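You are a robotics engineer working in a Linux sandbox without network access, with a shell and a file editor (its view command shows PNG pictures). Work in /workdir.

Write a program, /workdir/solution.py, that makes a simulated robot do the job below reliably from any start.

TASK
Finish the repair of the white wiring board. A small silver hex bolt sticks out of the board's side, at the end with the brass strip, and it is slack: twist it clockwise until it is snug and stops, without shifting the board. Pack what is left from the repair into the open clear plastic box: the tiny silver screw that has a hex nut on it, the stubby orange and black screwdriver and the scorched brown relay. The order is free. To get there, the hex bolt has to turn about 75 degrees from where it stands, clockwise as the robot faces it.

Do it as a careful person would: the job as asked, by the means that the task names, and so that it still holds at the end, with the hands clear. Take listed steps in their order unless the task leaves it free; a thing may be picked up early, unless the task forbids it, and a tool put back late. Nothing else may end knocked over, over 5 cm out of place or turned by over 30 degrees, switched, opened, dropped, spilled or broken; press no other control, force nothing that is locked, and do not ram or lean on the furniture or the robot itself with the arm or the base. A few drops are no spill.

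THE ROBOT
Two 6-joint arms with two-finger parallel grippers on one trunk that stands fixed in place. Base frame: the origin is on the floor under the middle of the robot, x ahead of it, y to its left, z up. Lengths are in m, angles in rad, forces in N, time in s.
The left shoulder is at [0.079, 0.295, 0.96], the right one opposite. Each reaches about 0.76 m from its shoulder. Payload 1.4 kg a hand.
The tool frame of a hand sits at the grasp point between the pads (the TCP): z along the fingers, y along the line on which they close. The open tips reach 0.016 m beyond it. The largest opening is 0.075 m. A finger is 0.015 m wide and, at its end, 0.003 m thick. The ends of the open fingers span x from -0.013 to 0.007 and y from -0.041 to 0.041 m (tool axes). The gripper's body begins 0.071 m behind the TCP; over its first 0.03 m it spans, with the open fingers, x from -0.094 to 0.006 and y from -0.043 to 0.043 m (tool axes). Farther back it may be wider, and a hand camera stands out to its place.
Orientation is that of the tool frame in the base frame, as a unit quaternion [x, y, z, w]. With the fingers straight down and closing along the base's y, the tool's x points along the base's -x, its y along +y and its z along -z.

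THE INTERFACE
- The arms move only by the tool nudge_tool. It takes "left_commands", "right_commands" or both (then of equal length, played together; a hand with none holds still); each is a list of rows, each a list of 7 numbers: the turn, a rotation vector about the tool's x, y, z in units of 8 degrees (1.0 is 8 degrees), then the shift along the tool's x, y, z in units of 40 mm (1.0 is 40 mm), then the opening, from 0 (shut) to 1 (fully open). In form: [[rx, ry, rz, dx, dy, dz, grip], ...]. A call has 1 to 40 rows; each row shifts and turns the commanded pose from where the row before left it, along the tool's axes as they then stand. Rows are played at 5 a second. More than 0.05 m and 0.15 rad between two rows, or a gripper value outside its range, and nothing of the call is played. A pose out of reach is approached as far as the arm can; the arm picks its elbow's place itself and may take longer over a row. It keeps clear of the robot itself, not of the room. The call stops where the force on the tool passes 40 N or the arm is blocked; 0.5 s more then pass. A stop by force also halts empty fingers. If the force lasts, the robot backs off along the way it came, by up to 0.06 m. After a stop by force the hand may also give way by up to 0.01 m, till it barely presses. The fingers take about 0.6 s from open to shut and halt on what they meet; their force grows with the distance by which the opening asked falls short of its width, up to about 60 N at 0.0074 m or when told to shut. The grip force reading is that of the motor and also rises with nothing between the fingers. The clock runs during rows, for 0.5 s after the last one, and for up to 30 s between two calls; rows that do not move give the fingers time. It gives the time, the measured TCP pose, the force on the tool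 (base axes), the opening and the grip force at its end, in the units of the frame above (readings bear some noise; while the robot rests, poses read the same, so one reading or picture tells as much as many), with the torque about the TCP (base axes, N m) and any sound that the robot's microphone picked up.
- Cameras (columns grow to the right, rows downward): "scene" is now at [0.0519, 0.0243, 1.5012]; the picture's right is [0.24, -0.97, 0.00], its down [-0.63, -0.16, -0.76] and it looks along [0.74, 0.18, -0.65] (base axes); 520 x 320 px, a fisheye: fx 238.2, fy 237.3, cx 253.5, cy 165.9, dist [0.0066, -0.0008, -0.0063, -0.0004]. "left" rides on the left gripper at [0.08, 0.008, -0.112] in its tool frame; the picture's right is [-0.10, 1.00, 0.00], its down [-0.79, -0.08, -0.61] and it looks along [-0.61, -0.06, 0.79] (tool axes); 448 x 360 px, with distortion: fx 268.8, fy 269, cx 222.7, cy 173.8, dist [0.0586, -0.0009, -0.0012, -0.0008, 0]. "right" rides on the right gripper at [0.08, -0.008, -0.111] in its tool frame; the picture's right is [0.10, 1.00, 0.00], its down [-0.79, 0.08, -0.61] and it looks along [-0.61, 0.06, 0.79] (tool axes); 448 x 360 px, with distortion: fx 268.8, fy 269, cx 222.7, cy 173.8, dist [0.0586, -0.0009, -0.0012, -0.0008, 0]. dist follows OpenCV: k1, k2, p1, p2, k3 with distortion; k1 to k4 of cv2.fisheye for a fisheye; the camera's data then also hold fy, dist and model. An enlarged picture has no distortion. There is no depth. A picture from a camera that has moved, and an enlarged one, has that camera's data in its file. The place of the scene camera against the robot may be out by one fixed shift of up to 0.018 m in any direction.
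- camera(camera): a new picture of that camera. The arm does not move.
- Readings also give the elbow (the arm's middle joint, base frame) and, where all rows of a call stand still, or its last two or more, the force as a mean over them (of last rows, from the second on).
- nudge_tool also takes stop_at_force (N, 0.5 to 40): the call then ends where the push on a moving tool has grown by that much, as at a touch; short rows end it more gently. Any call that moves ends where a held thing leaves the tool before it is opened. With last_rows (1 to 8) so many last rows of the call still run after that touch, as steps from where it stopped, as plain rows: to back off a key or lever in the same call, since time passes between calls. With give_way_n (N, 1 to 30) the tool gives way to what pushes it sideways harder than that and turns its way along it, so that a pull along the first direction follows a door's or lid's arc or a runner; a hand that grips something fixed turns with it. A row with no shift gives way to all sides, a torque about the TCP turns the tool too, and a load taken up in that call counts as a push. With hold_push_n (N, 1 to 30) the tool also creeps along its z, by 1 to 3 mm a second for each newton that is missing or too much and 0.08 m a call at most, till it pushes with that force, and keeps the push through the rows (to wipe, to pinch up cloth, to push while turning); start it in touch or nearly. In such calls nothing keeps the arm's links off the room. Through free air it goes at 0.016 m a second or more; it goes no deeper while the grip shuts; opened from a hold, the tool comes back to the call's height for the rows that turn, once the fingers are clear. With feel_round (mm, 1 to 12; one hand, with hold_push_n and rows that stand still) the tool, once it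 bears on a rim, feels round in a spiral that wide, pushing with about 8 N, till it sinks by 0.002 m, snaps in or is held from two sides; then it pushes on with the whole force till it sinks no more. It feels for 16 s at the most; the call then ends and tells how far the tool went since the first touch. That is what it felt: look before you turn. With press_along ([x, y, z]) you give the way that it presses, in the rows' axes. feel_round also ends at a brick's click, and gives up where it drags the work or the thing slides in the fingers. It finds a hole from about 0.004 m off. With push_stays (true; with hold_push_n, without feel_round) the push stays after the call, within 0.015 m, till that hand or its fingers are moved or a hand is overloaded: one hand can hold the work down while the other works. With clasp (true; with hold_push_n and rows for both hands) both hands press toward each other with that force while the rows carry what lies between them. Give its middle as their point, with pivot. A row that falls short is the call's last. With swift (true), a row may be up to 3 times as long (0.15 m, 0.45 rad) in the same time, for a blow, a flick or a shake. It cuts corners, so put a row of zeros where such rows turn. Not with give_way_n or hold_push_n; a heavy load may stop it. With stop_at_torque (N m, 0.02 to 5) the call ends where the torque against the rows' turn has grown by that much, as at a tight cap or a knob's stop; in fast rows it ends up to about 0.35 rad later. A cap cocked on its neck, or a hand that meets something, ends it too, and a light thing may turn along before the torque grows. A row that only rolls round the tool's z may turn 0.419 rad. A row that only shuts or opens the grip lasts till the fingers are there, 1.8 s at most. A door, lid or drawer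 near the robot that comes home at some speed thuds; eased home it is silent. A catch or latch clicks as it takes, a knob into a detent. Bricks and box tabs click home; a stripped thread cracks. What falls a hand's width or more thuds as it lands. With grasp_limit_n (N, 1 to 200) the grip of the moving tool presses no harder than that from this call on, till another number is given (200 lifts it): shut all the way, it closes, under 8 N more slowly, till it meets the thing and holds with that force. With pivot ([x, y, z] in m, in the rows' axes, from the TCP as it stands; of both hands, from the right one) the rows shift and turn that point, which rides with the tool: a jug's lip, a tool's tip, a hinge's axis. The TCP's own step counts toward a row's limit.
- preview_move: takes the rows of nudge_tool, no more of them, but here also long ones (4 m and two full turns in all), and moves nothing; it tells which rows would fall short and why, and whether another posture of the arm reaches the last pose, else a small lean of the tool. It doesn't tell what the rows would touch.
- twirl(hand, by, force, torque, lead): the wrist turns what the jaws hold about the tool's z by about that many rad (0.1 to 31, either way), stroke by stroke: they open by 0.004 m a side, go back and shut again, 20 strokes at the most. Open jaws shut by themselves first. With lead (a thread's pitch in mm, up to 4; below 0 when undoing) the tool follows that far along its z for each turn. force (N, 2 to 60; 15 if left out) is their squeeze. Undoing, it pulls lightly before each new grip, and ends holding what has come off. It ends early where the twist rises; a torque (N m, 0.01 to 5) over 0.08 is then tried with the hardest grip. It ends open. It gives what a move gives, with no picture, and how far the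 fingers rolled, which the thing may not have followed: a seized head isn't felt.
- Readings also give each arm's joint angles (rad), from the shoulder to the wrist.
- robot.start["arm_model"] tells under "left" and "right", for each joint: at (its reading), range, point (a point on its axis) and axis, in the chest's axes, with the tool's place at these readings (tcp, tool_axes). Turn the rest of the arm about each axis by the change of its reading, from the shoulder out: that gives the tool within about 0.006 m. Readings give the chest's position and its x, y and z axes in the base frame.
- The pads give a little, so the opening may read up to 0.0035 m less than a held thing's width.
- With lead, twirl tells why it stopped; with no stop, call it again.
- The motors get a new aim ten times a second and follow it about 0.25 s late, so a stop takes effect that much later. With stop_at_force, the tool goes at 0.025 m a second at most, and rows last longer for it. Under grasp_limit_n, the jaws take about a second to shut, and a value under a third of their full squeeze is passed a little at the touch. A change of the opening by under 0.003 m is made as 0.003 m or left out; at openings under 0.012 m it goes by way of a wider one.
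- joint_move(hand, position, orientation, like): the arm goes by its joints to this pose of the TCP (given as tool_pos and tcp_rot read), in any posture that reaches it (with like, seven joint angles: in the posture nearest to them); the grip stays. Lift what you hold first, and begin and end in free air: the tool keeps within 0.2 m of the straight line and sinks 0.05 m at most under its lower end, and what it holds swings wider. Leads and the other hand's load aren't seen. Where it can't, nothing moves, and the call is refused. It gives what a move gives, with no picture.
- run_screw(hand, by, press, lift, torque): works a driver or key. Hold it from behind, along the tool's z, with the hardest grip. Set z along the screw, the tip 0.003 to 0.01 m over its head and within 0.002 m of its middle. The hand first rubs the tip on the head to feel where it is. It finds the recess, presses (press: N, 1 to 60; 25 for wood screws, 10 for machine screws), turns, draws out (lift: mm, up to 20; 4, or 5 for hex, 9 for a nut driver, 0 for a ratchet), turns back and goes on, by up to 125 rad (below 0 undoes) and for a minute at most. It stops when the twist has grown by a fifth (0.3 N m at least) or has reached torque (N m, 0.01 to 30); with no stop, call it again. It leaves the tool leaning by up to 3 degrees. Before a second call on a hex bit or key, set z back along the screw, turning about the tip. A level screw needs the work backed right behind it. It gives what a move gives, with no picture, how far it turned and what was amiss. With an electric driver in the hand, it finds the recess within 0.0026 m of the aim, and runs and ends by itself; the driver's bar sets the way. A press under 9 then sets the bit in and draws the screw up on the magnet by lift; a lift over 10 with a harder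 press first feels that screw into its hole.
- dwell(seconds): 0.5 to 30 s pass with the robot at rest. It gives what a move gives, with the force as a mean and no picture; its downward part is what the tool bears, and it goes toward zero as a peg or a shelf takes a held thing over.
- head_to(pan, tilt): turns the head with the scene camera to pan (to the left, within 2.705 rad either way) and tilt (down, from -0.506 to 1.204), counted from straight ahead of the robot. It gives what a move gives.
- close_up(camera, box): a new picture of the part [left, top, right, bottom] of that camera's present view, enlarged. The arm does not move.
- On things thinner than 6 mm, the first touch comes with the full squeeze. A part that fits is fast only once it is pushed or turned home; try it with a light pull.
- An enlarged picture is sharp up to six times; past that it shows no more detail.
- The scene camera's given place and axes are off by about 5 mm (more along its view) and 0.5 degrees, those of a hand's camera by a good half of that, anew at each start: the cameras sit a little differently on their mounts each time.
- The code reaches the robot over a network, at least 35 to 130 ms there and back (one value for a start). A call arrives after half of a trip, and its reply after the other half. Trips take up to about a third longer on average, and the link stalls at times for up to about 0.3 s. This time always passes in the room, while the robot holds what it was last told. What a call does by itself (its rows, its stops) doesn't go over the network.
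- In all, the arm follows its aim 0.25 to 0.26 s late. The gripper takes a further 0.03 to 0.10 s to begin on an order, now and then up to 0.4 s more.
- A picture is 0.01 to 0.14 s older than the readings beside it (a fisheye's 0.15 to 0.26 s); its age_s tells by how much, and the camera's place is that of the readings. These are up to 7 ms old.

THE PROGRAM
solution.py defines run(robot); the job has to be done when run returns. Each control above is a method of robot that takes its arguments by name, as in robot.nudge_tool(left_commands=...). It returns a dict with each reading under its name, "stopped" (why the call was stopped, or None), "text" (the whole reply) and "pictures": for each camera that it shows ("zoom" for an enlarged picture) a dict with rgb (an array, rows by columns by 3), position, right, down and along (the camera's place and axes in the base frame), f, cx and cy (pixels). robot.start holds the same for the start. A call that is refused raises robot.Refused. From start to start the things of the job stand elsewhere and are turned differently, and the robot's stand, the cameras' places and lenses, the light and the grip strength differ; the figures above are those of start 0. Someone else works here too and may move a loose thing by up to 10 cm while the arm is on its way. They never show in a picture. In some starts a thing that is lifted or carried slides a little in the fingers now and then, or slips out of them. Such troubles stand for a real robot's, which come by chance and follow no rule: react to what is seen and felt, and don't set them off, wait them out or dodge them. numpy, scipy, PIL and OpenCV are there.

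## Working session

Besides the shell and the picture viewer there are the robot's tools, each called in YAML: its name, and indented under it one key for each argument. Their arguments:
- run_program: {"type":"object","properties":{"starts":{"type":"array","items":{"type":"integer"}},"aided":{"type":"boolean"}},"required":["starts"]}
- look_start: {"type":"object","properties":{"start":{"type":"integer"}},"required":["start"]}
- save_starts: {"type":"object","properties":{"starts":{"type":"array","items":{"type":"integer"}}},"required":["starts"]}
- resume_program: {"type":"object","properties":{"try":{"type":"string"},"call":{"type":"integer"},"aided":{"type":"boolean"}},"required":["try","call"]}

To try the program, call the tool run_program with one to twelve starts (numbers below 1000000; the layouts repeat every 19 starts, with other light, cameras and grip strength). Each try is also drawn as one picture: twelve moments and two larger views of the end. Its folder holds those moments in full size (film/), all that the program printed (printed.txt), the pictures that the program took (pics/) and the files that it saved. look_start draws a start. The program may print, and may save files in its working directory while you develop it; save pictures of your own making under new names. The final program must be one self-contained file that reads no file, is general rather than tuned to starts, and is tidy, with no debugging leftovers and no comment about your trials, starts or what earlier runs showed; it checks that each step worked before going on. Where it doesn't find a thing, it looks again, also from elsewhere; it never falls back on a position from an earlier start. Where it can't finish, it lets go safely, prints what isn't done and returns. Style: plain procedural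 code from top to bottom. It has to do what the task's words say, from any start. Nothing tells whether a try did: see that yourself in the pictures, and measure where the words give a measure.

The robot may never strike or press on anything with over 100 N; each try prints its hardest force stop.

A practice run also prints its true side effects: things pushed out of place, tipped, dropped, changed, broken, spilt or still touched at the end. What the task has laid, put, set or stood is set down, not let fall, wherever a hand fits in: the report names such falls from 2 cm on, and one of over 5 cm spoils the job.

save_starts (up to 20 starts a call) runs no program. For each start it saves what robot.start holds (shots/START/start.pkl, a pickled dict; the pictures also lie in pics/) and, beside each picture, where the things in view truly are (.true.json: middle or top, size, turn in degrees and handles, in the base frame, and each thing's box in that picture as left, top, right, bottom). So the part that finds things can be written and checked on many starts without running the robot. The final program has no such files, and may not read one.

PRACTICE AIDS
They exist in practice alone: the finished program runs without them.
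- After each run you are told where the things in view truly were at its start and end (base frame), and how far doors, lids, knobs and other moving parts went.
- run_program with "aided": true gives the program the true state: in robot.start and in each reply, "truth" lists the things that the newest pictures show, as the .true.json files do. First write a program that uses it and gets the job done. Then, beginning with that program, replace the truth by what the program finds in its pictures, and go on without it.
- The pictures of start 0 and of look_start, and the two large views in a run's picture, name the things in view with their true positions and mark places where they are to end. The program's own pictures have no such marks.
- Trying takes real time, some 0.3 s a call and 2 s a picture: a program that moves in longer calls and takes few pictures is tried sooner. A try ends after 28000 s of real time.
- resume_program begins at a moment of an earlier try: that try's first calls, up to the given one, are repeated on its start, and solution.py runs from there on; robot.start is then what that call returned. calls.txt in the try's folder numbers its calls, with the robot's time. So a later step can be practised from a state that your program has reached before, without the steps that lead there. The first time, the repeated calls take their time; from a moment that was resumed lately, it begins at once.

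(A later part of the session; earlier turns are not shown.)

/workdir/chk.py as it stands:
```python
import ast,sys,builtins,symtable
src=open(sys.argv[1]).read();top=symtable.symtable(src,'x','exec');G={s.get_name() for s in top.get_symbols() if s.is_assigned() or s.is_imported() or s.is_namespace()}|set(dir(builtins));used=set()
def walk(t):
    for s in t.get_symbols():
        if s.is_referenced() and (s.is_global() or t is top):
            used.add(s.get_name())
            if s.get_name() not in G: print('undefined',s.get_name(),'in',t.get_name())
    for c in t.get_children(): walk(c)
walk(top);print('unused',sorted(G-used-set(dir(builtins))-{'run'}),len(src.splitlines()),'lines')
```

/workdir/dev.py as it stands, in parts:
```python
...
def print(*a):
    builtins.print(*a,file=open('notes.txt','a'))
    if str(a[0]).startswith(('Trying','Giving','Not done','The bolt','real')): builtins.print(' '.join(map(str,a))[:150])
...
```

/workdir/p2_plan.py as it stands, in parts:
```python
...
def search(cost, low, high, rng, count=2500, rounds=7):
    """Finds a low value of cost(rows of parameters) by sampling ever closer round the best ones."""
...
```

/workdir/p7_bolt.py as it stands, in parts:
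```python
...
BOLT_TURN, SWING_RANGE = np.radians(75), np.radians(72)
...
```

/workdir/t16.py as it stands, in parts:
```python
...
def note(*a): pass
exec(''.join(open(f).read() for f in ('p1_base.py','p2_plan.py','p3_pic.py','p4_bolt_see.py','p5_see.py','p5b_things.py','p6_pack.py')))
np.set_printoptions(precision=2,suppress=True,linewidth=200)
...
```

```bash
cd /workdir && sed -n 840,1260p solution.py
```

```text
        line = cv2.line(np.zeros((2 * radius + 1,) * 2, np.uint8), (radius - end).tolist(), (radius + end).tolist(), 1)
        ground = np.maximum(ground, cv2.morphologyEx(cv2.dilate(light, disc(3)), cv2.MORPH_OPEN, line))
    return np.clip(light - ground, 0, 1)


def find_lumps(top, area):
    """The places of up to three small light things that lie alone on the dark table, the clearest first."""
    lump = blur(lumps(top["rgb"], 10) * top["seen"], 2.5)
    even = cv2.medianBlur(np.clip(50 * np.log(top["rgb"].mean(2) + 0.3) + 100, 0, 255).astype(np.uint8), 7) / 50 - 2
    ground = cv2.dilate(even * top["seen"], cv2.circle(np.zeros((33, 33), np.uint8), (16, 16), 13, 1, 5))
    others = cv2.dilate(lump, cv2.circle(np.zeros((51, 51), np.uint8), (25, 25), 19, 1, 10))
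    lightest, least = (0.55, 0.21) if from_head(top) else (0.9, 0.13)
    score = lump - others - np.maximum(ground - lightest, 0)
    inside = ndimage.distance_transform_edt(np.pad(top["seen"], 1))[1:-1, 1:-1] > 7
    peaks = np.argwhere((lump == cv2.dilate(lump, disc(21))) & (score > least) & area & inside)
    peaks = peaks[np.argsort(-score[tuple(peaks.T)])[:3]]
    return on_level(top, peaks[:, ::-1], TABLE + SCREW_MIDDLE) * [1, 1, 0]


def fit_screw(job, guess, reach, shapes):
    """How the screw rests within reach of a guessed place, by an enlarged picture from the left hand."""
    point, eye = np.append(guess[:2], TABLE + SCREW_MIDDLE), posed(job["eye"]["left"], *true_pose(job, "left"))
    view = look(job, "left", point, int(np.clip(43 / np.linalg.norm(point - eye["pos"]), 80, 448)))
    view["seen"] = ~hidden(job, "left", view)
    view = without_others(job, view, "screw")
    lump = cv2.morphologyEx(lumps(view["rgb"] / (np.median(view["rgb"]) + 1), 30), cv2.MORPH_CLOSE, disc(5))
    looks = (np.clip(lump / 0.08 - 1, -1, 1) * view["seen"])[..., None] * np.float32([1, 0, 0, 0])
    spots = spots_of(view, point[2])
    score = (blur(looks[..., 0], 9) + 1) * (np.linalg.norm(spots - point, axis=-1) < reach) * ~grow(~view["seen"], 21)
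    guess = np.append(spots.reshape(-1, 3)[score.argmax(), :2], guess[2])
    found = [(shape, *fit_shape(view, looks, shape, guess, np.array([0.004, 0.004, 3.4 * (shape is not UPRIGHT_SCREW)]),
                                job["rng"], 500)) for shape in shapes]
    shape, place, likeness = max(found, key=lambda one: one[2] + 0.01 * (one[0] is UPRIGHT_SCREW))
    return {"shape": shape, "place": place, "likeness": likeness}


def rim_points(margin):
    """Points round the rim of the box, moved outward by the margin."""
    angles = (np.arange(24) + 0.5) * np.pi / 12
    outward = np.c_[np.cos(angles), np.sin(angles)]
    corners = np.sign(outward) * (BOX_HALF - BOX_CORNER) + outward * (BOX_CORNER + margin)
    ring = np.r_[corners, corners[:1]]
    length = np.r_[0, np.cumsum(np.linalg.norm(np.diff(ring, axis=0), axis=1))]
    flat = np.array([np.interp(np.linspace(0, length[-1], 70, endpoint=False), length, values) for values in ring.T])
    return np.insert(flat.T, 2, BOX_HEIGHT, 1)


def colourless(top):
    rgb = blur(top["rgb"], 1.0)
    return ~grow(~top["seen"] | (np.ptp(rgb, axis=2) > 0.35 * rgb.mean(2) + 0.1), 5)


def fit_rim(top, guesses, span, rng):
    """The place near one of the guesses where a thin light rim shows best with the table behind it, and how well.

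    From the head, the outline of the box's light floor counts too.
    """
    light = np.log(blur(top["rgb"].mean(2), 0.7) + 0.3)
    layers = np.dstack([light, colourless(top)]).astype(np.float32)
    rings = [rim_points(margin) for margin in (-0.01, -0.004, -0.0015, 0.0025)]
    rings += [rim_points(margin) * np.append(BOX_FLOOR_HALF / BOX_HALF, 0) for margin in (-0.008, 0.004)]
    haziest, floor_weight = (0.9, 0.4) if from_head(top) else (2.0, 0.0)

    def cost(places, guess):
        inner, first, second, outer, floor, foot = (sample(layers, project(top, laid(ring, places))) for ring in rings)
        ridge = np.maximum(first, second)[..., 0] - np.maximum(inner, outer)[..., 0]
        edge, shown = second[..., 0] - outer[..., 0], second[..., 1] * outer[..., 1]
        fit = ((np.tanh(ridge / 0.12) + np.tanh(edge / 0.3)) * shown).mean(1) / 2
        fit += floor_weight * np.tanh((floor - foot)[..., 0] / 0.15).mean(1)
        haze = np.percentile(np.where(inner[..., 1] > 0.5, inner[..., 0], 0.5), 35, axis=1)
        return np.abs(haze - np.clip(haze, 0.2, haziest)) + 0.015 * (((places - guess) / span) ** 2).sum(1) - fit

    place, value = min((search(lambda places: cost(places, guess), guess - span, guess + span, rng, 700)
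                        for guess in guesses), key=lambda one: one[1], default=(np.zeros(3), 0.0))
    return place, -value


def find_box(top, area, rng):
    """The place of the clear box in an area of a view from above, and how well its rim fits there."""
    rim = blur(np.tanh(thin_light(top["rgb"], 11) / 0.15) * colourless(top), 2.0)[::3, ::3]
    level, yaws, scores = TABLE + BOX_HEIGHT, np.arange(0, np.pi, 0.07), []
    scale = top["f"] / (top["pos"][2] - level) / 3
    for yaw in yaws:
        pattern = np.zeros((81, 81), np.float32)
        for margin, weight in ((-0.012, -0.5), (-0.002, 1.0), (0.007, -0.7)):
            cells = np.round(40 + scale * rim_points(margin) @ turn(-yaw * UP)).astype(int)
            pattern[cells[:, 0], cells[:, 1]] = weight
        scores.append(np.where(area[::3, ::3], cv2.filter2D(rim, -1, pattern), -99))
    best = np.max(scores, 0)
    peaks = np.argwhere((best == cv2.dilate(best, disc(11))) & (best > -99))
    peaks = peaks[np.argsort(-best[tuple(peaks.T)])[:12]]
    guesses = np.c_[on_level(top, 3.0 * peaks[:, ::-1], level)[:, :2], yaws[np.argmax(scores, 0)[tuple(peaks.T)]]]
    return fit_rim(top, guesses, np.array([0.007, 0.007, 0.08]), rng)


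# ---------------------------------------------------------------- the survey

HEAD_AIMS = [(0.3, 0.98), (0.1, 0.9), (0.55, 1.05)]
THINGS_RANGE = 0.42


def work_area(job, spots):
    """The part of the table beside the board that the left hand can get at."""
    head, yaw = job["board"]
    local = (spots - head) @ turn(yaw * UP)
    beside = (local[..., :2].min(-1) > 0.03) & (local[..., 0] < 0.56)
    return beside & (np.linalg.norm((spots - shoulder("left"))[..., :2], axis=-1) < 0.78)


def without_others(job, view, name):
    """A view without the parts that the other things hide; for the screw, also those that the board and the box do."""
    blocks = [block for other, thing in job["things"].items() if other != name for block in blocks_of(thing)]
    if name == "screw":
        blocks += board_blocks(job)[1:] + [box_block(job)]
    return {**view, "seen": view["seen"] & ~covered(view, map(corners_of, blocks))}


def find_thing(job, top, name):
    """One of the three things near the box, in a view from above."""
    top, spots = without_others(job, top, name), spots_of(top)
    area = work_area(job, spots) & (np.linalg.norm(spots - job["box"][0], axis=-1) < THINGS_RANGE)
    if name != "screw":
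        return find_solid(top, name, area, job["rng"])
    for place in find_lumps(top, area):
        if not from_head(top):
            thing = fit_screw(job, place, 0.008, SHAPES[name])
            if thing["likeness"] > 0.35:
                return thing
        elif all(np.linalg.norm((place - spot)[:2]) > 0.008 for spot in job["disproved"]):
            return {"shape": UPRIGHT_SCREW, "place": place, "likeness": 0.0}
    return None


def map_table(job):
    """The table from above with the board's and the box's places, turning the head elsewhere if need be."""
    for pan, tilt in sorted(HEAD_AIMS, key=lambda aim: aim != job["head"]):
        if job["head"] != (pan, tilt):
            job["robot"].head_to(pan=pan, tilt=tilt)
            job["head"] = pan, tilt
        views = [take(job, "scene", (x, y), 100) for y in (110, 200) for x in (130, 220, 310, 400)]
        try:
            if "eye lift" not in job:
                job["eye lift"] = find_board(stitch(views), job["rng"])[1]
            top = stitch([{**view, "pos": view["pos"] + job["eye lift"] * UP} for view in views])
            place = find_board(top, job["rng"])[0]
        except Failed:
            continue
        job["board"] = np.append(place[:2], TABLE + BOARD_THICKNESS / 2), place[2]
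        place, likeness = find_box(top, work_area(job, spots_of(top)), job["rng"])
        if likeness > 0.6:
            yaw = wrapped(place[2], np.pi, job["box"][1] - np.pi / 2) if "box" in job else place[2]
            job["box"] = np.append(place[:2], TABLE), yaw
            return top
    raise Failed("the head's camera does not show both the wiring board and the clear box")


def chart(job):
    """Marks on the map what else stands on the table, where its slats show, and what the head cannot see."""
    top = job["map"]
    spots = spots_of(top)
    job["shaded"] = behind_plate(job, "left", top["pos"], spots) | ~top["seen"]
    known = covered(top, map(corners_of, known_blocks(job)[1:]))
    table = block_distance(spots - 0.02 * UP, board_blocks(job)[0]) < -0.01
    things, lines = standing_out(top)
    things &= table & ~grow(known, 21) & ~grow(job["shaded"], 31)
    job["clutter"] = MAP_CELL * (ndimage.distance_transform_edt(~things) - ndimage.distance_transform_edt(things))
    job["bare"] = table & ~grow(known | job["shaded"] | things, 9)
    job["lines"] = [blur(lines & job["bare"], 4.5) * 3.2, blur(lines & job["bare"], 1.3) * 1.25]


def out_of_box(job, thing):
    """A thing whose place is kept relative to the box, with its place on the table."""
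    centre, yaw = job["box"]
    return {**thing, "place": np.append(centre[:2], yaw) + turn(yaw * UP) @ thing["place"]}


def into_box(job, thing):
    """A thing with its place counted from the box's."""
    centre, yaw = job["box"]
    return {**thing, "place": (thing["place"] - np.append(centre[:2], yaw)) @ turn(yaw * UP)}


def sort_things(job):
    """Books what was seen in the box as packed, and forgets far-off likenesses of what is packed."""
    for name, thing in list(job["things"].items()):
        gap = block_distance(np.append(thing["place"][:2], TABLE + 0.02), box_block(job))
        if gap < 0:
            job["packed"].setdefault(name, into_box(job, job["things"].pop(name)))
        elif gap > 0.12 and name in job["packed"]:
            del job["things"][name]


def survey(job):
    """Finds the board, the box, the things and all else that is on the table."""
    job["map"], job["things"] = map_table(job), {}
    for name in SHAPES:
        thing = None if job["held"] and job["held"]["name"] == name else find_thing(job, job["map"], name)
        if thing:
            job["things"][name] = thing
    sort_things(job)
    chart(job)


# ---------------------------------------------------------------- planning a grasp and a release

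# The point to grip, how far inside the pads' edges it has to lie, the quarter turns at which the fingers may
# close, how far off these and how far off level they may be, the widths that show that the thing is held, the
# squeeze, and the likeness in a hand's picture from which the thing counts as still there, as found and as clear.
GRIPS = {"screwdriver": {"point": (-0.001, 0, 0.0165), "margin": 0.008, "quarters": (0, 2), "skew": 0.2, "slope": 0.45,
                         "widths": (0.02, 0.042), "force": 60, "there": 0.38, "found": 0.38, "clear": 0.62},
         "relay": {"point": (0, 0, 0.012), "margin": 0.005, "quarters": (0, 1, 2, 3), "skew": 0.2, "slope": 0.2,
                   "widths": (0.017, 0.048), "force": 25, "there": 0.1, "found": 0.1, "clear": 0.55},
         "screw": {"point": (0, 0, 0.007), "margin": 0.0055, "quarters": (0,), "skew": 3.4, "slope": 0.1,
                   "widths": (0.0015, 0.017), "force": 15, "there": 0.08, "found": 0.25, "clear": 0.45}}
SLACK, RELEASE_GAP, THIN_GRIP = 0.018, 0.007, 0.007
HIGH, LOW = 0.08, 0.035
HOPELESS = 14


def hand_points(opening):
    """Finger points for each of several openings."""
    points = finger_points(0.0)
    return points + np.sign(points) * [0, 0.5, 0] * np.asarray(opening)[..., None, None]


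def grasp_of(name, thing, rows):
    """Tool poses round a thing, its points in the tool once the fingers have shut, and its width between them."""
    quarter, skew, pitch, slope, x, z = rows.T
    yaw = thing["place"][2] + quarter * np.pi / 2
    axes = attitude(yaw + skew, pitch, slope)
    points = np.vstack([part[::len(part) // 19 * 2 + 1] for part, _ in thing["shape"]]) - GRIPS[name]["point"]
    arms = points @ turn(-thing["place"][2] * UP)
    across = (arms @ axes)[..., 1]
    load = arms @ (axes if name == "screw" else attitude(yaw, pitch, slope)) + np.c_[x, 0 * x, z][:, None]
    load[..., 1] -= (load[..., 1].max(1) + load[..., 1].min(1))[:, None] / 2
    middle = np.c_[-x, (across.max(1) + across.min(1)) / 2, -z]
    pos = laid(np.array([GRIPS[name]["point"]]), thing["place"][None])[0] + (axes @ middle[..., None])[..., 0]
    return pos, axes, load, np.ptp(across, axis=1)


def hover_over(job, pos, axes, lift, floor=TABLE):
    """A place above the given one from which the hand's camera has a good view down."""
    eye = pos + axes @ job["eye"]["left"]["pos"]
    return pos + UP * np.maximum(lift, floor + 0.075 + 0.55 * lift - eye[..., 2])[..., None]


def grasp_cost(job, name, rows):
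    grip, thing = GRIPS[name], job["things"][name]
    pos, axes, _, width = grasp_of(name, thing, rows)
    quarter, skew, pitch, slope, x, z = rows.T
    blocks, high = known_blocks(job, name), hover_over(job, pos, axes, HIGH)
    fingers = placed(hand_points(width + SLACK), pos, axes)
    total = 3 * shortfall(fingers[..., 2].min(1) - TABLE, 0.003)
    total += 2 * shortfall(room_distance(job, "left", fingers, blocks[1:]), 0.012)
    total += sum(3 * shortfall(gap, grip["margin"]) for gap in (0.006 - x, TIP - z, (x + 0.02 - z) / 1.4))
    for at, room in ((pos, 0.02), ((pos + high) / 2, 0.03), (high, 0.035)):
        gap = room_distance(job, "left", placed(body_points("left"), at, axes), blocks)
        total += shortfall(gap, room) + 3 * shortfall(gap, room / 2) + arm_cost(job, "left", at, axes) / 2
        total += 0.7 * behind_plate(job, "left", at + axes @ job["eye"]["left"]["pos"], pos)
    total += 0.3 * (slope / grip["slope"]) ** 2 + 0.3 * (skew / grip["skew"]) ** 2
    total += 4 * np.sin(skew) ** 2 * (name == "screw" and thing["shape"] is not UPRIGHT_SCREW)
    return total + 0.25 * pitch ** 2 + 0.3 * (quarter % 2)


def release_of(job, load, grip_axes, rows):
    """Tool poses that hold a load just above a spot of the box's floor, turned and tilted from how it lay."""
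    x, y, gap, angle, nod, lean = rows.T
    centre, yaw = job["box"]
    level = np.arctan2(-grip_axes[..., 0, 1], grip_axes[..., 1, 1])
    axes = attitude(yaw + angle, nod, lean) @ DOWNWARD @ turn(-level[..., None] * UP) @ grip_axes
    pos = centre + np.c_[x, y, BOX_BOTTOM + gap] @ turn(-yaw * UP)
    return pos - UP * (load @ np.swapaxes(axes, -1, -2))[..., 2].min(-1)[..., None], axes


def release_cost(job, name, load, grip_axes, rows):
    pos, axes = release_of(job, load, grip_axes, rows)
    x, y, gap, _, nod, lean = rows.T
    fingers = placed(hand_points(np.ptp(load[..., 1], axis=-1) + RELEASE_GAP), pos, axes)
    carried, body = placed(load, pos, axes), placed(body_points("left"), pos, axes)
    inside = np.concatenate([fingers, carried], 1)
    walls = pit_distance(job, inside).min(1)
    total = 2 * shortfall(walls, 0.014) + 3 * shortfall(walls, 0.006)
    total += 3 * shortfall(fingers[..., 2].min(1) - TABLE - BOX_BOTTOM, 0.006)
    walls = np.maximum(pit_distance(job, body), block_distance(body, box_block(job))).min(1)
    total += 2 * shortfall(walls, 0.014)
    blocks = [block for block in known_blocks(job, name) if block_distance(block[0], box_block(job)) > 0]
    total += 2 * shortfall(room_distance(job, "left", body, blocks), 0.025)
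    for thing in job["packed"].values():
        room = np.min([block_distance(inside, block) for block in blocks_of(out_of_box(job, thing))], 0).min(1)
        total += 0.3 * shortfall(room, 0.012) + 0.4 * shortfall(room, 0.004)
    snagged = sum(shortfall(np.hypot(x - snag[0], y - snag[1]), 0.04) for snag in job["snags"][-3:])
    total += 3 * np.tanh(snagged)
    total += arm_cost(job, "left", pos, axes) + arm_cost(job, "left", over_box(job, load, pos, axes), axes)
    lowest = (load @ np.swapaxes(grip_axes, -1, -2))[..., 2]
    fall = carried[..., 2].mean(1) - TABLE - BOX_BOTTOM - lowest.mean(-1) + lowest.min(-1)
    total += 0.15 * (fall / 0.008) ** 2 + 0.15 * (nod ** 2 + lean ** 2)
    return total + (0.0 if job["packed"] else 0.6 * shortfall(np.abs(x), 0.05))


def over_box(job, load, pos, axes):
    """The place above a release at which the load and the fingers are well clear of the rim."""
    lowest = np.minimum(placed(load, pos, axes)[..., 2].min(-1), pos[..., 2] - TIP)
    return hover_over(job, pos + UP * (TABLE + BOX_HEIGHT + 0.025 - lowest)[..., None], axes, 0.0, TABLE + BOX_HEIGHT)


def release_bounds(job):
    centre, yaw = job["box"]
    toward = centre - shoulder("left")
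    ahead = np.arctan2(toward[1], toward[0]) - yaw
    return [(-0.06, 0.06), (-0.025, 0.025), (0.003, 0.03), (ahead - 2.2, ahead + 2.2), (-0.9, 0.9), (-0.6, 0.6)]


def plan_grasp(job, name):
    """The grasp that suits both the thing's place and the box, and its cost."""
    grip, thing = GRIPS[name], job["things"][name]

    def cost(rows):
        _, axes, load, _ = grasp_of(name, thing, rows[:, :6])
        return grasp_cost(job, name, rows[:, :6]) + release_cost(job, name, load, axes, rows[:, 6:])

    plans = []
    for quarter in grip["quarters"]:
        bounds = [(quarter, quarter), (-grip["skew"], grip["skew"]), (-0.7, 1.0), (-grip["slope"], grip["slope"]),
                  (-0.014, 0.003), (-0.006, 0.013)]
        if search(lambda rows: grasp_cost(job, name, rows), *np.transpose(bounds), job["rng"], 600)[1] < 8:
            plans.append(evolve(cost, bounds + release_bounds(job), job["rng"]))
    row, value = min(plans, key=lambda plan: plan[1], default=(np.zeros(12), np.inf))
    return row[None, :6], value


def plan_release(job, name, grip_axes, earlier=None):
    """Where and how to set the held thing down in the box; an earlier plan is kept while it is nearly as good."""
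    def cost(rows):
        return release_cost(job, name, job["load"]["left"], grip_axes, rows)

    row, value = min((evolve(cost, release_bounds(job), job["rng"]) for _ in range(3)), key=lambda plan: plan[1])
    if value > HOPELESS:
        raise Failed("the hand cannot set the %s down in the box" % name)
    return earlier if earlier is not None and cost(earlier)[0] < value + 0.05 else row[None]


# ---------------------------------------------------------------- packing

def look_down(job, doubt, heights=(TABLE + SCREW_MIDDLE,)):
    """The left hand's view from above on level planes, after measuring by the table where the hand is."""
    view = look(job, "left")
    view = locate(job, "left", view, doubt) or view
    return [from_above(job, "left", view, height) for height in heights]


def plan_view(job, spots, weights, liked=None):
    """A pose, if possible near a liked one, from which the left camera shows the spots; and how well it shows each."""
    eye, blocks = job["eye"]["left"], known_blocks(job)
    points = np.r_[finger_points(job["reply"]["left_grip_width"]), body_points("left"), job["load"]["left"]]
    free = blur(np.pad(~hidden(job, "left", posed(eye, *true_pose(job, "left")))[20:-20, 20:-20], 20), 10)

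    def shown(pos, axes):
        at = (pos + axes @ eye["pos"])[:, None]
        distance = np.linalg.norm(spots - at, axis=-1)
        sharp = np.clip(((at - spots)[..., 2] / distance - 0.45) / 0.2, 0, 1) * np.clip(4 - distance / 0.09, 0, 1)
        return sample(free, project(eye, (spots - pos[:, None]) @ axes)) * sharp * ~behind_plate(job, "left", at, spots)

    def cost(rows):
        pos, axes = rows[:, :3], attitude(*rows[:, 3:].T)
        gap = room_distance(job, "left", placed(points, pos, axes), blocks)
        total = arm_cost(job, "left", pos, axes) + 4 * shortfall(gap, 0.04) - shown(pos, axes) @ weights / weights.sum()
        if liked:
            total += 10 * ((pos - liked[0]) ** 2).sum(1) + 0.3 * ((axes - liked[1]) ** 2).sum((1, 2))
        return 1 + total

    x, y, _ = np.average(spots, 0, weights)
    bounds = [(x - 0.25, x + 0.25), (y - 0.25, y + 0.25), (TABLE + 0.06, TABLE + 0.24),
              (-2.8, 3.6), (-0.7, 1.0), (-0.6, 0.6)]
    row = min((evolve(cost, bounds, job["rng"]) for _ in range(3)), key=lambda plan: plan[1])[0]
    pos, axes = row[:3], attitude(*row[3:])
    return pos, axes, shown(pos[None], axes[None])[0]


def go_to_see(job, spots, pos, axes, again):
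    """Goes near a pose to where the left camera shows the spots; when looking again, from somewhere else."""
    aside = job["rng"].uniform(-0.035, 0.035, 3) * again
    travel(job, "left", *plan_view(job, spots, np.ones(len(spots)), (pos + aside, axes))[:2], step=0.025)


def share_seen(top, points, place):
    return sample(top["seen"].astype(np.float32), project(top, laid(points, place[None]))).mean()


def sight_thing(job, name, close):
    """Checks in the hand's picture that a thing is still there, and corrects its place if it shows well enough."""
    thing, grip = job["things"][name], GRIPS[name]
    top, reach = look_down(job, 0.005 if close else 0.012)[0], 0.01 if close else 0.022
    span = np.array([reach, reach, 4.0 if name == "screw" and not close else 0.3])
    if name == "screw":
        seen = fit_screw(job, thing["place"], reach, [thing["shape"]] if close else SHAPES[name])
    else:
        place, likeness = fit_shape(top, looks_of(top), thing["shape"], thing["place"], span, job["rng"], 900)
        seen = {"shape": thing["shape"], "place": place, "likeness": likeness}
    within = np.abs((seen["place"] - thing["place"]) / span).max() < 0.9
    if within and seen["likeness"] > grip["clear" if close else "found"]:
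        thing.update(seen)
    elif not close or seen["likeness"] < grip["there"] * share_seen(top, points_of(thing["shape"]), seen["place"]):
        job["disproved"].append(thing["place"])
        raise Failed("the %s does not show where it was" % name)


def sight_box(job, whole):
    """Corrects the box's place by its rim: with the whole box in view, or from close above it.

    Where the rim does not show, the head is asked again, but not for ever: a steeply tilted hand sees little of it.
    """
    error, (centre, yaw) = job["error"]["left"], job["box"]
    top, floor = look_down(job, 0.01 if whole else 0.004, (TABLE + BOX_HEIGHT, TABLE + SCREW_MIDDLE))
    expected = np.append(centre[:2], yaw)
    if whole:
        near = np.linalg.norm((spots_of(top, TABLE + BOX_HEIGHT) - centre)[..., :2], axis=-1) < 0.12
        place, likeness = find_box(top, near, job["rng"])
    else:
        place, likeness = fit_rim(top, [expected], np.array([0.008, 0.008, 0.02]), job["rng"])
    place[2] = wrapped(place[2], np.pi, yaw - np.pi / 2)
    if likeness > (0.2 if whole else 0.27) and np.abs((place - expected) / [0.02, 0.02, 0.2]).max() < 1:
```

```bash
cd /workdir && sed -n 1260,1671p solution.py
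```

```text
    if likeness > (0.2 if whole else 0.27) and np.abs((place - expected) / [0.02, 0.02, 0.2]).max() < 1:
        job["box"] = np.append(place[:2], TABLE), place[2]
        return floor
    job["error"]["left"] = error
    unconfirmed = whole or likeness < 0.22 * share_seen(top, rim_points(0.0), place)
    if unconfirmed and job["held"]["doubts"] < (4 if whole else 1):
        job["held"]["doubts"] += 1
        raise Failed("the rim of the box does not show where it was")
    return floor


def sight_packed(job, top):
    """Corrects the places of the larger things that lie in the box."""
    inside = block_distance(spots_of(top, TABLE + SCREW_MIDDLE), box_block(job)) < 0
    for name in [name for name in job["packed"] if name != "screw"]:
        thing = find_solid(top, name, inside, job["rng"])
        if thing and thing["likeness"] > GRIPS[name]["clear"]:
            job["packed"][name] = into_box(job, thing)


def lower(job, pos, axes, heights=(0.0,)):
    """Goes gently down by stages to a true pose, eases off if something stops the hand; gives the height left."""
    friction = max(0.009, 0.02 * np.linalg.norm((pos - shoulder("left"))[:2]))
    for height in heights:
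        for _ in range(2):
            move(job, "left", pos + UP * height, axes, tries=1, step=0.008)
            short = true_pose(job, "left")[0] - pos - UP * height
            if np.linalg.norm(short) < 0.0025 or short[2] > friction:
                break
        if short[2] > 0.004:
            steer(job, "left", [read_pose(job, "left")], 0.008)
        if short[2] > 0.006:
            break
    return height + short[2]


def centre_fingers(job, pos):
    """Shifts the hand along its closing line onto a true place, so that both fingers will touch at once."""
    for _ in range(6):
        at, axes = true_pose(job, "left")
        aside = (pos - at) @ axes[:, 1]
        if abs(aside) < 0.0009:
            break
        command, command_axes = job["command"]["left"]
        steer(job, "left", [(command + aside * axes[:, 1], command_axes)], 0.008, rest=4)


def holds(job, name):
    low, high = GRIPS[name]["widths"]
    return job["opening"]["left"] == 0 and low < job["reply"]["left_grip_width"] < high


def pick_up(job, name, row):
    """Goes down to a thing in two stages with a look at each, grips it and lifts it."""
    thing = job["things"][name]

    def pose(lift=None):
        pos, axes = (value[0] for value in grasp_of(name, thing, row)[:2])
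        return pos if lift is None else hover_over(job, pos, axes, lift), axes

    set_opening(job, "left", 0.06)
    surroundings = cuboid((-0.02, 0.02), (-0.02, 0.02), [0] * 9)
    outline = laid(np.r_[points_of(thing["shape"]), surroundings], thing["place"][None])[0]
    go_to_see(job, outline, *pose(HIGH), again=job["tries"][name] > 1)
    sight_thing(job, name, False)
    job["packed"].pop(name, None)
    if name == "screw" and thing["shape"] is not UPRIGHT_SCREW:
        row = min(plan_grasp(job, name), (row, HOPELESS), key=lambda plan: plan[1])[0]
    opening = grasp_of(name, thing, row)[3][0] + SLACK
    travel(job, "left", *pose(LOW), step=0.02)
    try:
        sight_thing(job, name, True)
        set_opening(job, "left", opening)
        pos, axes = pose()
        move(job, "left", pos + 0.025 * UP, axes, within=0.002, tries=2, step=0.012)
        if lower(job, pos, axes) > 0.009:
            raise Failed("the fingers have met something beside the %s" % name)
        centre_fingers(job, pos)
        width = set_opening(job, "left", 0.0, grasp_limit_n=GRIPS[name]["force"])
        if not holds(job, name) or width < THIN_GRIP and job["tries"][name] < 3:
            raise Failed("the fingers have no firm hold of the %s" % name)
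        job["load"]["left"] = grasp_of(name, thing, row)[2][0]
        job["held"] = {**job["things"].pop(name), "name": name, "pose": pose(), "doubts": 0}
    finally:
        if not job["held"]:
            set_opening(job, "left", opening)
        move(job, "left", *pose(HIGH), tries=1, step=0.015)


def let_go(job):
    """Opens the fingers just enough to be free of what they hold."""
    set_opening(job, "left", job["reply"]["left_grip_width"] + RELEASE_GAP + 0.002)
    job["robot"].dwell(seconds=0.5)
    job["load"]["left"], job["held"], job["snags"] = NO_LOAD, None, []


def put_in_box(job):
    """Carries the held thing over the box, looks at the rim, and sets the thing down on the box's floor."""
    held, load = job["held"], job["load"]["left"]
    name, (grip_pos, grip_axes) = held["name"], held["pose"]
    row = plan_release(job, name, grip_axes)

    def pose(above):
        pos, axes = (value[0] for value in release_of(job, load, grip_axes, row))
        return over_box(job, load, pos, axes) if above else pos, axes

    rim = laid(rim_points(0.0), np.append(job["box"][0][:2], job["box"][1])[None])[0]
    go_to_see(job, rim, *pose(True), again=held["doubts"] > 0)
    sight_packed(job, sight_box(job, True))
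    row = plan_release(job, name, grip_axes, row)
    travel(job, "left", *pose(True), step=0.02)
    sight_box(job, False)
    pos, axes = pose(False)
    try:
        move(job, "left", pos + UP * (BOX_HEIGHT + 0.01 - row[0, 2]), axes, within=0.002, step=0.012)
        short = lower(job, pos, axes, (0.028, 0.014, 0.0))
        if short > 0.008 and short + row[0, 2] > (0.018 if len(job["snags"]) < 3 else 0.04):
            job["snags"].append(row[0, :2])
            raise Failed("the hand does not get down to the floor of the box")
        if not holds(job, name):
            raise Failed("the %s has slipped from the fingers" % name)
        let_go(job)
        along = axes @ grip_axes.T @ heading(held["place"][2])
        job["packed"][name] = into_box(job, {**held, "place": np.append(pos[:2], np.arctan2(along[1], along[0]))})
    finally:
        move(job, "left", *pose(True), tries=1, step=0.012)


def put_back(job):
    """Sets the held thing down where it was picked up."""
    pos, axes = job["held"]["pose"]
    travel(job, "left", pos + UP * HIGH, axes)
    lower(job, pos, axes, (0.04, 0.02, 0.002))
    let_go(job)
    move(job, "left", pos + UP * HIGH, axes, tries=1)


def look_for(job, name):
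    """Searches with the hand's camera: where the thing was lost, where the head cannot see, then all round."""
    spots = np.c_[np.mgrid[0.08:0.8:0.02, -0.3:0.85:0.02].reshape(2, -1).T]
    spots = np.insert(spots, 2, TABLE, 1)
    spots = spots[work_area(job, spots) & (np.linalg.norm(spots - job["box"][0], axis=1) < THINGS_RANGE)]
    near_box, near_loss = (np.exp(-(np.linalg.norm(spots - place, axis=1) / 0.13) ** 2)
                           for place in (job["box"][0], job["lost"].get(name, np.inf)))
    shaded = job["shaded"][map_cells(spots)]
    weights = (0.01 + near_box) * (0.01 + shaded) + near_loss * (0.3 + shaded)
    set_opening(job, "left", FULL_OPENING)
    for _ in range(7):
        pos, axes, shown = plan_view(job, spots, weights)
        weights *= 1 - 0.97 * shown
        travel(job, "left", pos, axes)
        top = look_down(job, 0.012)[0]
        thing = find_thing(job, top, name)
        if thing:
            return thing
    raise Failed("the %s is nowhere to be seen" % name)


def unpacked(job):
    return [name for name in SHAPES if name not in job["packed"] or name in job["things"]]


def pick_next(job, names):
    """Picks up the first of these things that is easy to get at, or else the easiest; doubts the head after misses."""
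    trusted = [name for name in names if name in job["things"] and job["tries"][name] % 4 != 3]
    if not trusted:
        trusted = names[:1]
        job["tries"][names[0]] += 1
        job["things"][names[0]] = look_for(job, names[0])
        sort_things(job)
        chart(job)
    plans = {}
    for name in filter(job["things"].__contains__, trusted):
        plans[name] = plan_grasp(job, name)
        if plans[name][1] < 3.5:
            break
    if plans:
        name = min(plans, key=lambda name: plans[name][1])
        job["tries"][name] += 1
        if plans[name][1] > HOPELESS:
            raise Failed("the hand cannot get at the %s" % name)
        job["lost"][name] = np.append(job["things"][name]["place"][:2], TABLE)
        pick_up(job, name, plans[name][0])


def pack_things(job):
    """Packs one thing after another, with a fresh survey before each and after the last."""
    for _ in range(30):
        try:
            park(job, "left")
            survey(job)
            names = [name for name in unpacked(job) if job["tries"][name] < 9]
            if not job["held"] and not names:
                break
            if not job["held"]:
                pick_next(job, sorted(names, key=lambda name: job["tries"][name] // 2))
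            if job["held"]:
                put_in_box(job)
        except (Failed, job["robot"].Refused) as trouble:
            print("Trying again, as", trouble)
            job["reply"] = job["robot"].dwell(seconds=1.5)
            if job["held"] and not holds(job, job["held"]["name"]):
                job["lost"][job["held"]["name"]] = true_pose(job, "left")[0] * [1, 1, 0] + TABLE * UP
                job["load"]["left"], job["held"] = NO_LOAD, None
    if job["held"]:
        put_back(job)
    park(job, "left")


# ---------------------------------------------------------------- the bolt

BOLT_IN_TOOL = np.array([-0.001, 0.0, 0.007])
BOLT_TURN, SWING_RANGE = np.radians(75), np.radians(72)
STROKE, LEAD_IN = np.radians(16), np.radians(7)
BOLT_OPENING, ARRIVAL_OPENING, BOLT_STAND_OFF = 0.03, 0.05, 0.016


def bolt_pose(job, pitch, swing, back=0.0):
    """The tool's pose with the head between the finger tips, or drawn back along the bolt."""
    head, yaw = job["board"]
    axes = attitude(yaw, pitch, swing)
    return head - back * heading(yaw) - axes @ BOLT_IN_TOOL, axes


def plan_swing(job):
    """The tool's pitch, the start of its range of swing round the bolt, and the best swing to arrive with."""
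    blocks = board_blocks(job) + [box_block(job)]

    def strain(pitch, swing, back, opening, room):
        pos, axes = bolt_pose(job, pitch, swing, back)
        fingers = room_distance(job, "right", placed(finger_points(opening), pos, axes), blocks)
        body = room_distance(job, "right", placed(body_points("right"), pos, axes), blocks)
        return arm_cost(job, "right", pos, axes) + 4 * shortfall(fingers, 0.008) + 4 * shortfall(body, room)

    def cost(rows):
        pitch, low, part = rows.T
        total = sum(strain(pitch, low + SWING_RANGE * share / 5, 0.0, BOLT_OPENING, 0.016) for share in range(6))
        total += strain(pitch, low + SWING_RANGE * part, BOLT_STAND_OFF, ARRIVAL_OPENING, 0.045)
        return total + (pitch - 0.8) ** 2 + 0.2 * (low + SWING_RANGE / 2) ** 2 + 0.05 * (part - 0.5) ** 2

    (pitch, low, part), value = search(cost, [0.5, -1.35, 0.0], [1.0, 0.0, 1.0], job["rng"], 600)
    return pitch, low, low + SWING_RANGE * part


def see_bolt(job):
    """Looks at the head and corrects the hand's place by it; gives the angle of the flats and the board's."""
    head, yaw = job["board"]
    guess = head
    for reach in (0.008, 0.022, 0.008, 0.035, 0.008):
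        view = look(job, "right", guess, 66 + 3000 * reach)
        seen, flats, sureness = find_hexagon(view, guess, yaw, reach, job["rng"])
        if reach < 0.01 and sureness > 0.36:
            shift, twist = job["error"]["right"]
            job["error"]["right"] = shift + head - seen, twist
            return flats, board_slope(view, seen, yaw, job["rng"])
        guess = seen if reach > 0.01 else head
    raise Failed("the bolt's head is not in the hand camera's picture")


def hand_on_bolt(job):
    """The hand's swing round the bolt, and how far it has to shift to have the head between its tips."""
    pos, axes = true_pose(job, "right")
    head, yaw = job["board"]
    return np.arctan2(axes[2, 1], axes[:, 1] @ clockwise(yaw, 0)), head - pos - axes @ BOLT_IN_TOOL


def swing_round(job, pitch, swings, first=np.zeros(3), last=np.zeros(3)):
    """Swings the hand round the bolt through these angles, short of the head by an offset that runs from first to last.

    Each joint's command leads it by the lag that it showed when it last moved that way with the fingers open.
    """
    marks = [hand_on_bolt(job)[0], *swings]
    path = np.concatenate([np.linspace(a, b, int(abs(b - a) / 0.05) + 3)[1:] for a, b in zip(marks, marks[1:])])
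    pos, axes = bolt_pose(job, pitch, path)
    wanted = joints_of("right", *as_read(job, "right", pos - np.linspace(first, last, len(path) + 1)[1:], axes))[0]
    forth = np.diff(wanted, axis=0, prepend=[joints_of("right", *read_pose(job, "right"))[0]]) > 0
    steer(job, "right", zip(*poses_of("right", wanted + np.where(forth, *job["leads"]))), 0.04, rest=3)
    if job["opening"]["right"]:
        lag = joints_of("right", *job["command"]["right"])[0] - joints_of("right", *read_pose(job, "right"))[0]
        job["leads"] = np.where([forth[-1], ~forth[-1]], np.clip(lag, -0.04, 0.04), job["leads"])


def rehearse(job, pitch, start):
    """Goes through a stroke with open fingers till they stay centred on the head; gives the offsets for the stroke."""
    end, offsets = start + STROKE, {}
    errors = dict.fromkeys((end, start), job["error"]["right"])
    for retries in range(7):
        for swing in errors:
            job["error"]["right"] = errors[swing]
            swing_round(job, pitch, [start - LEAD_IN, swing])
            see_bolt(job)
            errors[swing], offsets[swing] = job["error"]["right"], hand_on_bolt(job)[1]
        aside = abs(offsets[start] @ true_pose(job, "right")[1][:, 1])
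        worst = max(aside, np.linalg.norm(offsets[start]) / 2.5, np.linalg.norm(offsets[end]) / 4)
        if worst < 0.0012 + 0.0004 * retries:
            return offsets[start], offsets[start] + errors[end][0] - errors[start][0]
    raise Failed("the fingers do not stay centred on the bolt")


def measure_turn(job):
    """Looks at the head; gives the angle of its flats and by how much it has turned since the last time."""
    flats, slope = see_bolt(job)
    gain = wrapped(flats - slope - job.get("flats", flats - slope), SIXTH, -SIXTH / 4)
    job["flats"], job["turned"] = flats - slope, job["turned"] + gain
    return flats, gain


def ratchet(job, pitch, low):
    """Turns the bolt in short strokes, so as not to drag the board, till it no longer follows the fingers."""
    flats, stalls = measure_turn(job)[0], 0
    for _ in range(14):
        parallel = wrapped(flats, SIXTH, low + LEAD_IN - 0.2)
        start = max(parallel, low + LEAD_IN)
        first, last = rehearse(job, pitch, start)
        stroke = min(max(BOLT_TURN - job["turned"] - start + parallel, 0) + 0.11, STROKE)
        set_opening(job, "right", 0.0, grasp_limit_n=22 + 15 * stalls)
        gripped = 0.004 < job["reply"]["right_grip_width"] < 0.014
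        if gripped:
            swing_round(job, pitch, [start + stroke], first, first + (last - first) * stroke / STROKE)
        set_opening(job, "right", BOLT_OPENING)
        flats, gain = measure_turn(job)
        stalls += gripped and gain < 0.035
        if gripped and gain < 0.035 and (job["turned"] > BOLT_TURN - 0.1 or stalls == 3):
            job["snug"] = job["turned"] > BOLT_TURN - 0.25
            return
    raise Failed("the bolt has not come to its stop")


def turn_bolt(job):
    """Takes the right hand to the bolt, turns it till it stops, and draws back the same way."""
    pitch, low, swing = plan_swing(job)
    before, axes = bolt_pose(job, pitch, swing, BOLT_STAND_OFF)
    above = before + [max(0.38 - before[0], 0.0), 0.0, 0.1]
    job["leads"] = np.array([LEAD_FORTH, LEAD_BACK])
    set_opening(job, "right", ARRIVAL_OPENING)
    travel(job, "right", above, axes)
    try:
        travel(job, "right", before, axes, step=0.015)
        see_bolt(job)
        move(job, "right", before, axes, tries=2)
        set_opening(job, "right", BOLT_OPENING)
        move(job, "right", *bolt_pose(job, pitch, swing, 0.003), tries=1)
        ratchet(job, pitch, low)
    finally:
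        set_opening(job, "right", BOLT_OPENING)
        swing_round(job, pitch, [swing], hand_on_bolt(job)[1], 0.008 * heading(job["board"][1]))
        move(job, "right", before, axes, tries=2)
        travel(job, "right", above, axes, step=0.015)


def tighten_bolt(job):
    """Turns the bolt, starting from what the left hand has learnt about the map, and tries again if need be."""
    job["error"]["right"] = job["error"]["left"][0], np.eye(3)
    for _ in range(3):
        survey(job)
        job.setdefault("board before", job["board"])
        try:
            turn_bolt(job)
        except Failed as trouble:
            print("Trying again, as", trouble)
        park(job, "right")
        if job["snug"]:
            break


# ---------------------------------------------------------------- the job

def set_up(job):
    for hand in SIDE:
        set_up_hand(job, hand)
        park(job, hand)


def check_over(job):
    """Looks over the table once more, and packs what still lies there."""
    survey(job)
    if unpacked(job):
        pack_things(job)


def attempt(job, step):
    """Takes a step of the job; tells whether it came to its end."""
    try:
        step(job)
    except (Failed, job["robot"].Refused) as trouble:
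        print("Giving up a step, as", trouble)
        return False
    return True


def report(job):
    """Prints what is not done."""
    undone = ["the %s is not known to be in the box" % name for name in unpacked(job)]
    if not job["snug"]:
        undone.append("the bolt is not known to be snug, it has turned by %.0f degrees" % np.degrees(job["turned"]))
    if "board before" in job and np.linalg.norm(job["board"][0] - job["board before"][0]) > 0.006:
        undone.append("the board has not stayed in its place")
    print("Not done: " + "; ".join(undone) + "." if undone else "The bolt is snug and the three things are in the box.")


def run(robot):
    job = {"robot": robot, "reply": robot.start, "rng": np.random.default_rng(0), "eye": {}, "head": None,
           "opening": dict.fromkeys(SIDE, FULL_OPENING), "load": dict.fromkeys(SIDE, NO_LOAD),
           "error": dict.fromkeys(SIDE, (np.zeros(3), np.eye(3))), "clutter": np.ones(MAP_SHAPE),
           "things": {}, "packed": {}, "snags": [], "lost": {}, "disproved": [], "held": None,
           "tries": dict.fromkeys(SHAPES, 0), "turned": 0.0, "snug": False}
    job["command"] = {hand: read_pose(job, hand) for hand in SIDE}
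    if attempt(job, set_up):
        attempt(job, pack_things)
        attempt(job, tighten_bolt)
        attempt(job, check_over)
    report(job)
```

```bash
cd /workdir && cat > unused.py <<'E'
import ast,sys
t=ast.parse(open(sys.argv[1]).read())
for f in t.body:
    if isinstance(f,ast.FunctionDef):
        st={};ld=set()
        for n in ast.walk(f):
            if isinstance(n,ast.Name):
                if isinstance(n.ctx,ast.Store): st.setdefault(n.id,n.lineno)
                else: ld.add(n.id)
            if isinstance(n,ast.arg): st.setdefault(n.arg,n.lineno)
        u=[(k,v) for k,v in st.items() if k not in ld and k!='_']
        if u: print(f.name,u)
E
python3 unused.py solution.py; grep -n "value = search(cost, \[0.5" -A2 p7_bolt.py; cat final.py
```

```text
release_cost [('gap', 1116)]
put_in_box [('grip_pos', 1359)]
plan_swing [('value', 1500)]
32:    (pitch, low, part), value = search(cost, [0.5, -1.35, 0.0], [1.0, 0.0, 1.0], job["rng"], 600)
33-    note('swing plan', np.degrees([pitch, low, low + SWING_RANGE * part]), value)
34-    return pitch, low, low + SWING_RANGE * part
import re
parts='p1_base p2_plan p3_pic p4_bolt_see p5_see p5b_things p6_pack p6b_do p7_bolt p8_run'.split()
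src='\n\n\n'.join(open(p+'.py').read().strip('\n') for p in parts)+'\n'
out=[];depth=0
for line in src.split('\n'):
    if depth>0 or re.match(r'\s*(note(_\w+)?\(|\(reach > 0.01 or)',line):
        depth+=line.count('(')-line.count(')');continue
    out.append(re.sub(r'if (PACK|BOLT): ','',line))
src='\n'.join(out);assert 'note' not in src
open('solution.py','w').write(src)
for i,l in enumerate(out):
    if len(l)>120: print('long',i+1,l.strip()[:70])
```

```bash
cd /workdir && grep -n "grip_pos" p6b_do.py; grep -n "x, y, gap, _, nod" p6_pack.py
python3 - <<'E'
import re
s=open('p7_bolt.py').read()
s=s.replace('''(pitch, low, part), value = search(cost, [0.5, -1.35, 0.0], [1.0, 0.0, 1.0], job["rng"], 600)''','''pitch, low, part = search(cost, [0.5, -1.35, 0.0], [1.0, 0.0, 1.0], job["rng"], 600)[0]''').replace("low + SWING_RANGE * part]), value)","low + SWING_RANGE * part]))")
open('p7_bolt.py','w').write(s)
s=open('p6_pack.py').read()
s=s.replace("x, y, gap, _, nod, lean = rows.T","x, y, _, _, nod, lean = rows.T")
open('p6_pack.py','w').write(s)
E
```

```text
187:    name, (grip_pos, grip_axes) = held["name"], held["pose"]
76:    x, y, gap, _, nod, lean = rows.T
```

```bash
cd /workdir && sed -i 's/name, (grip_pos, grip_axes) = held\["name"\], held\["pose"\]/name, grip_axes = held["name"], held["pose"][1]/' p6b_do.py && python3 final.py && python3 unused.py solution.py && python3 chk.py solution.py && cp solution.py clean_v1.py
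```

```text
unused ['screw_shape'] 1671 lines
```

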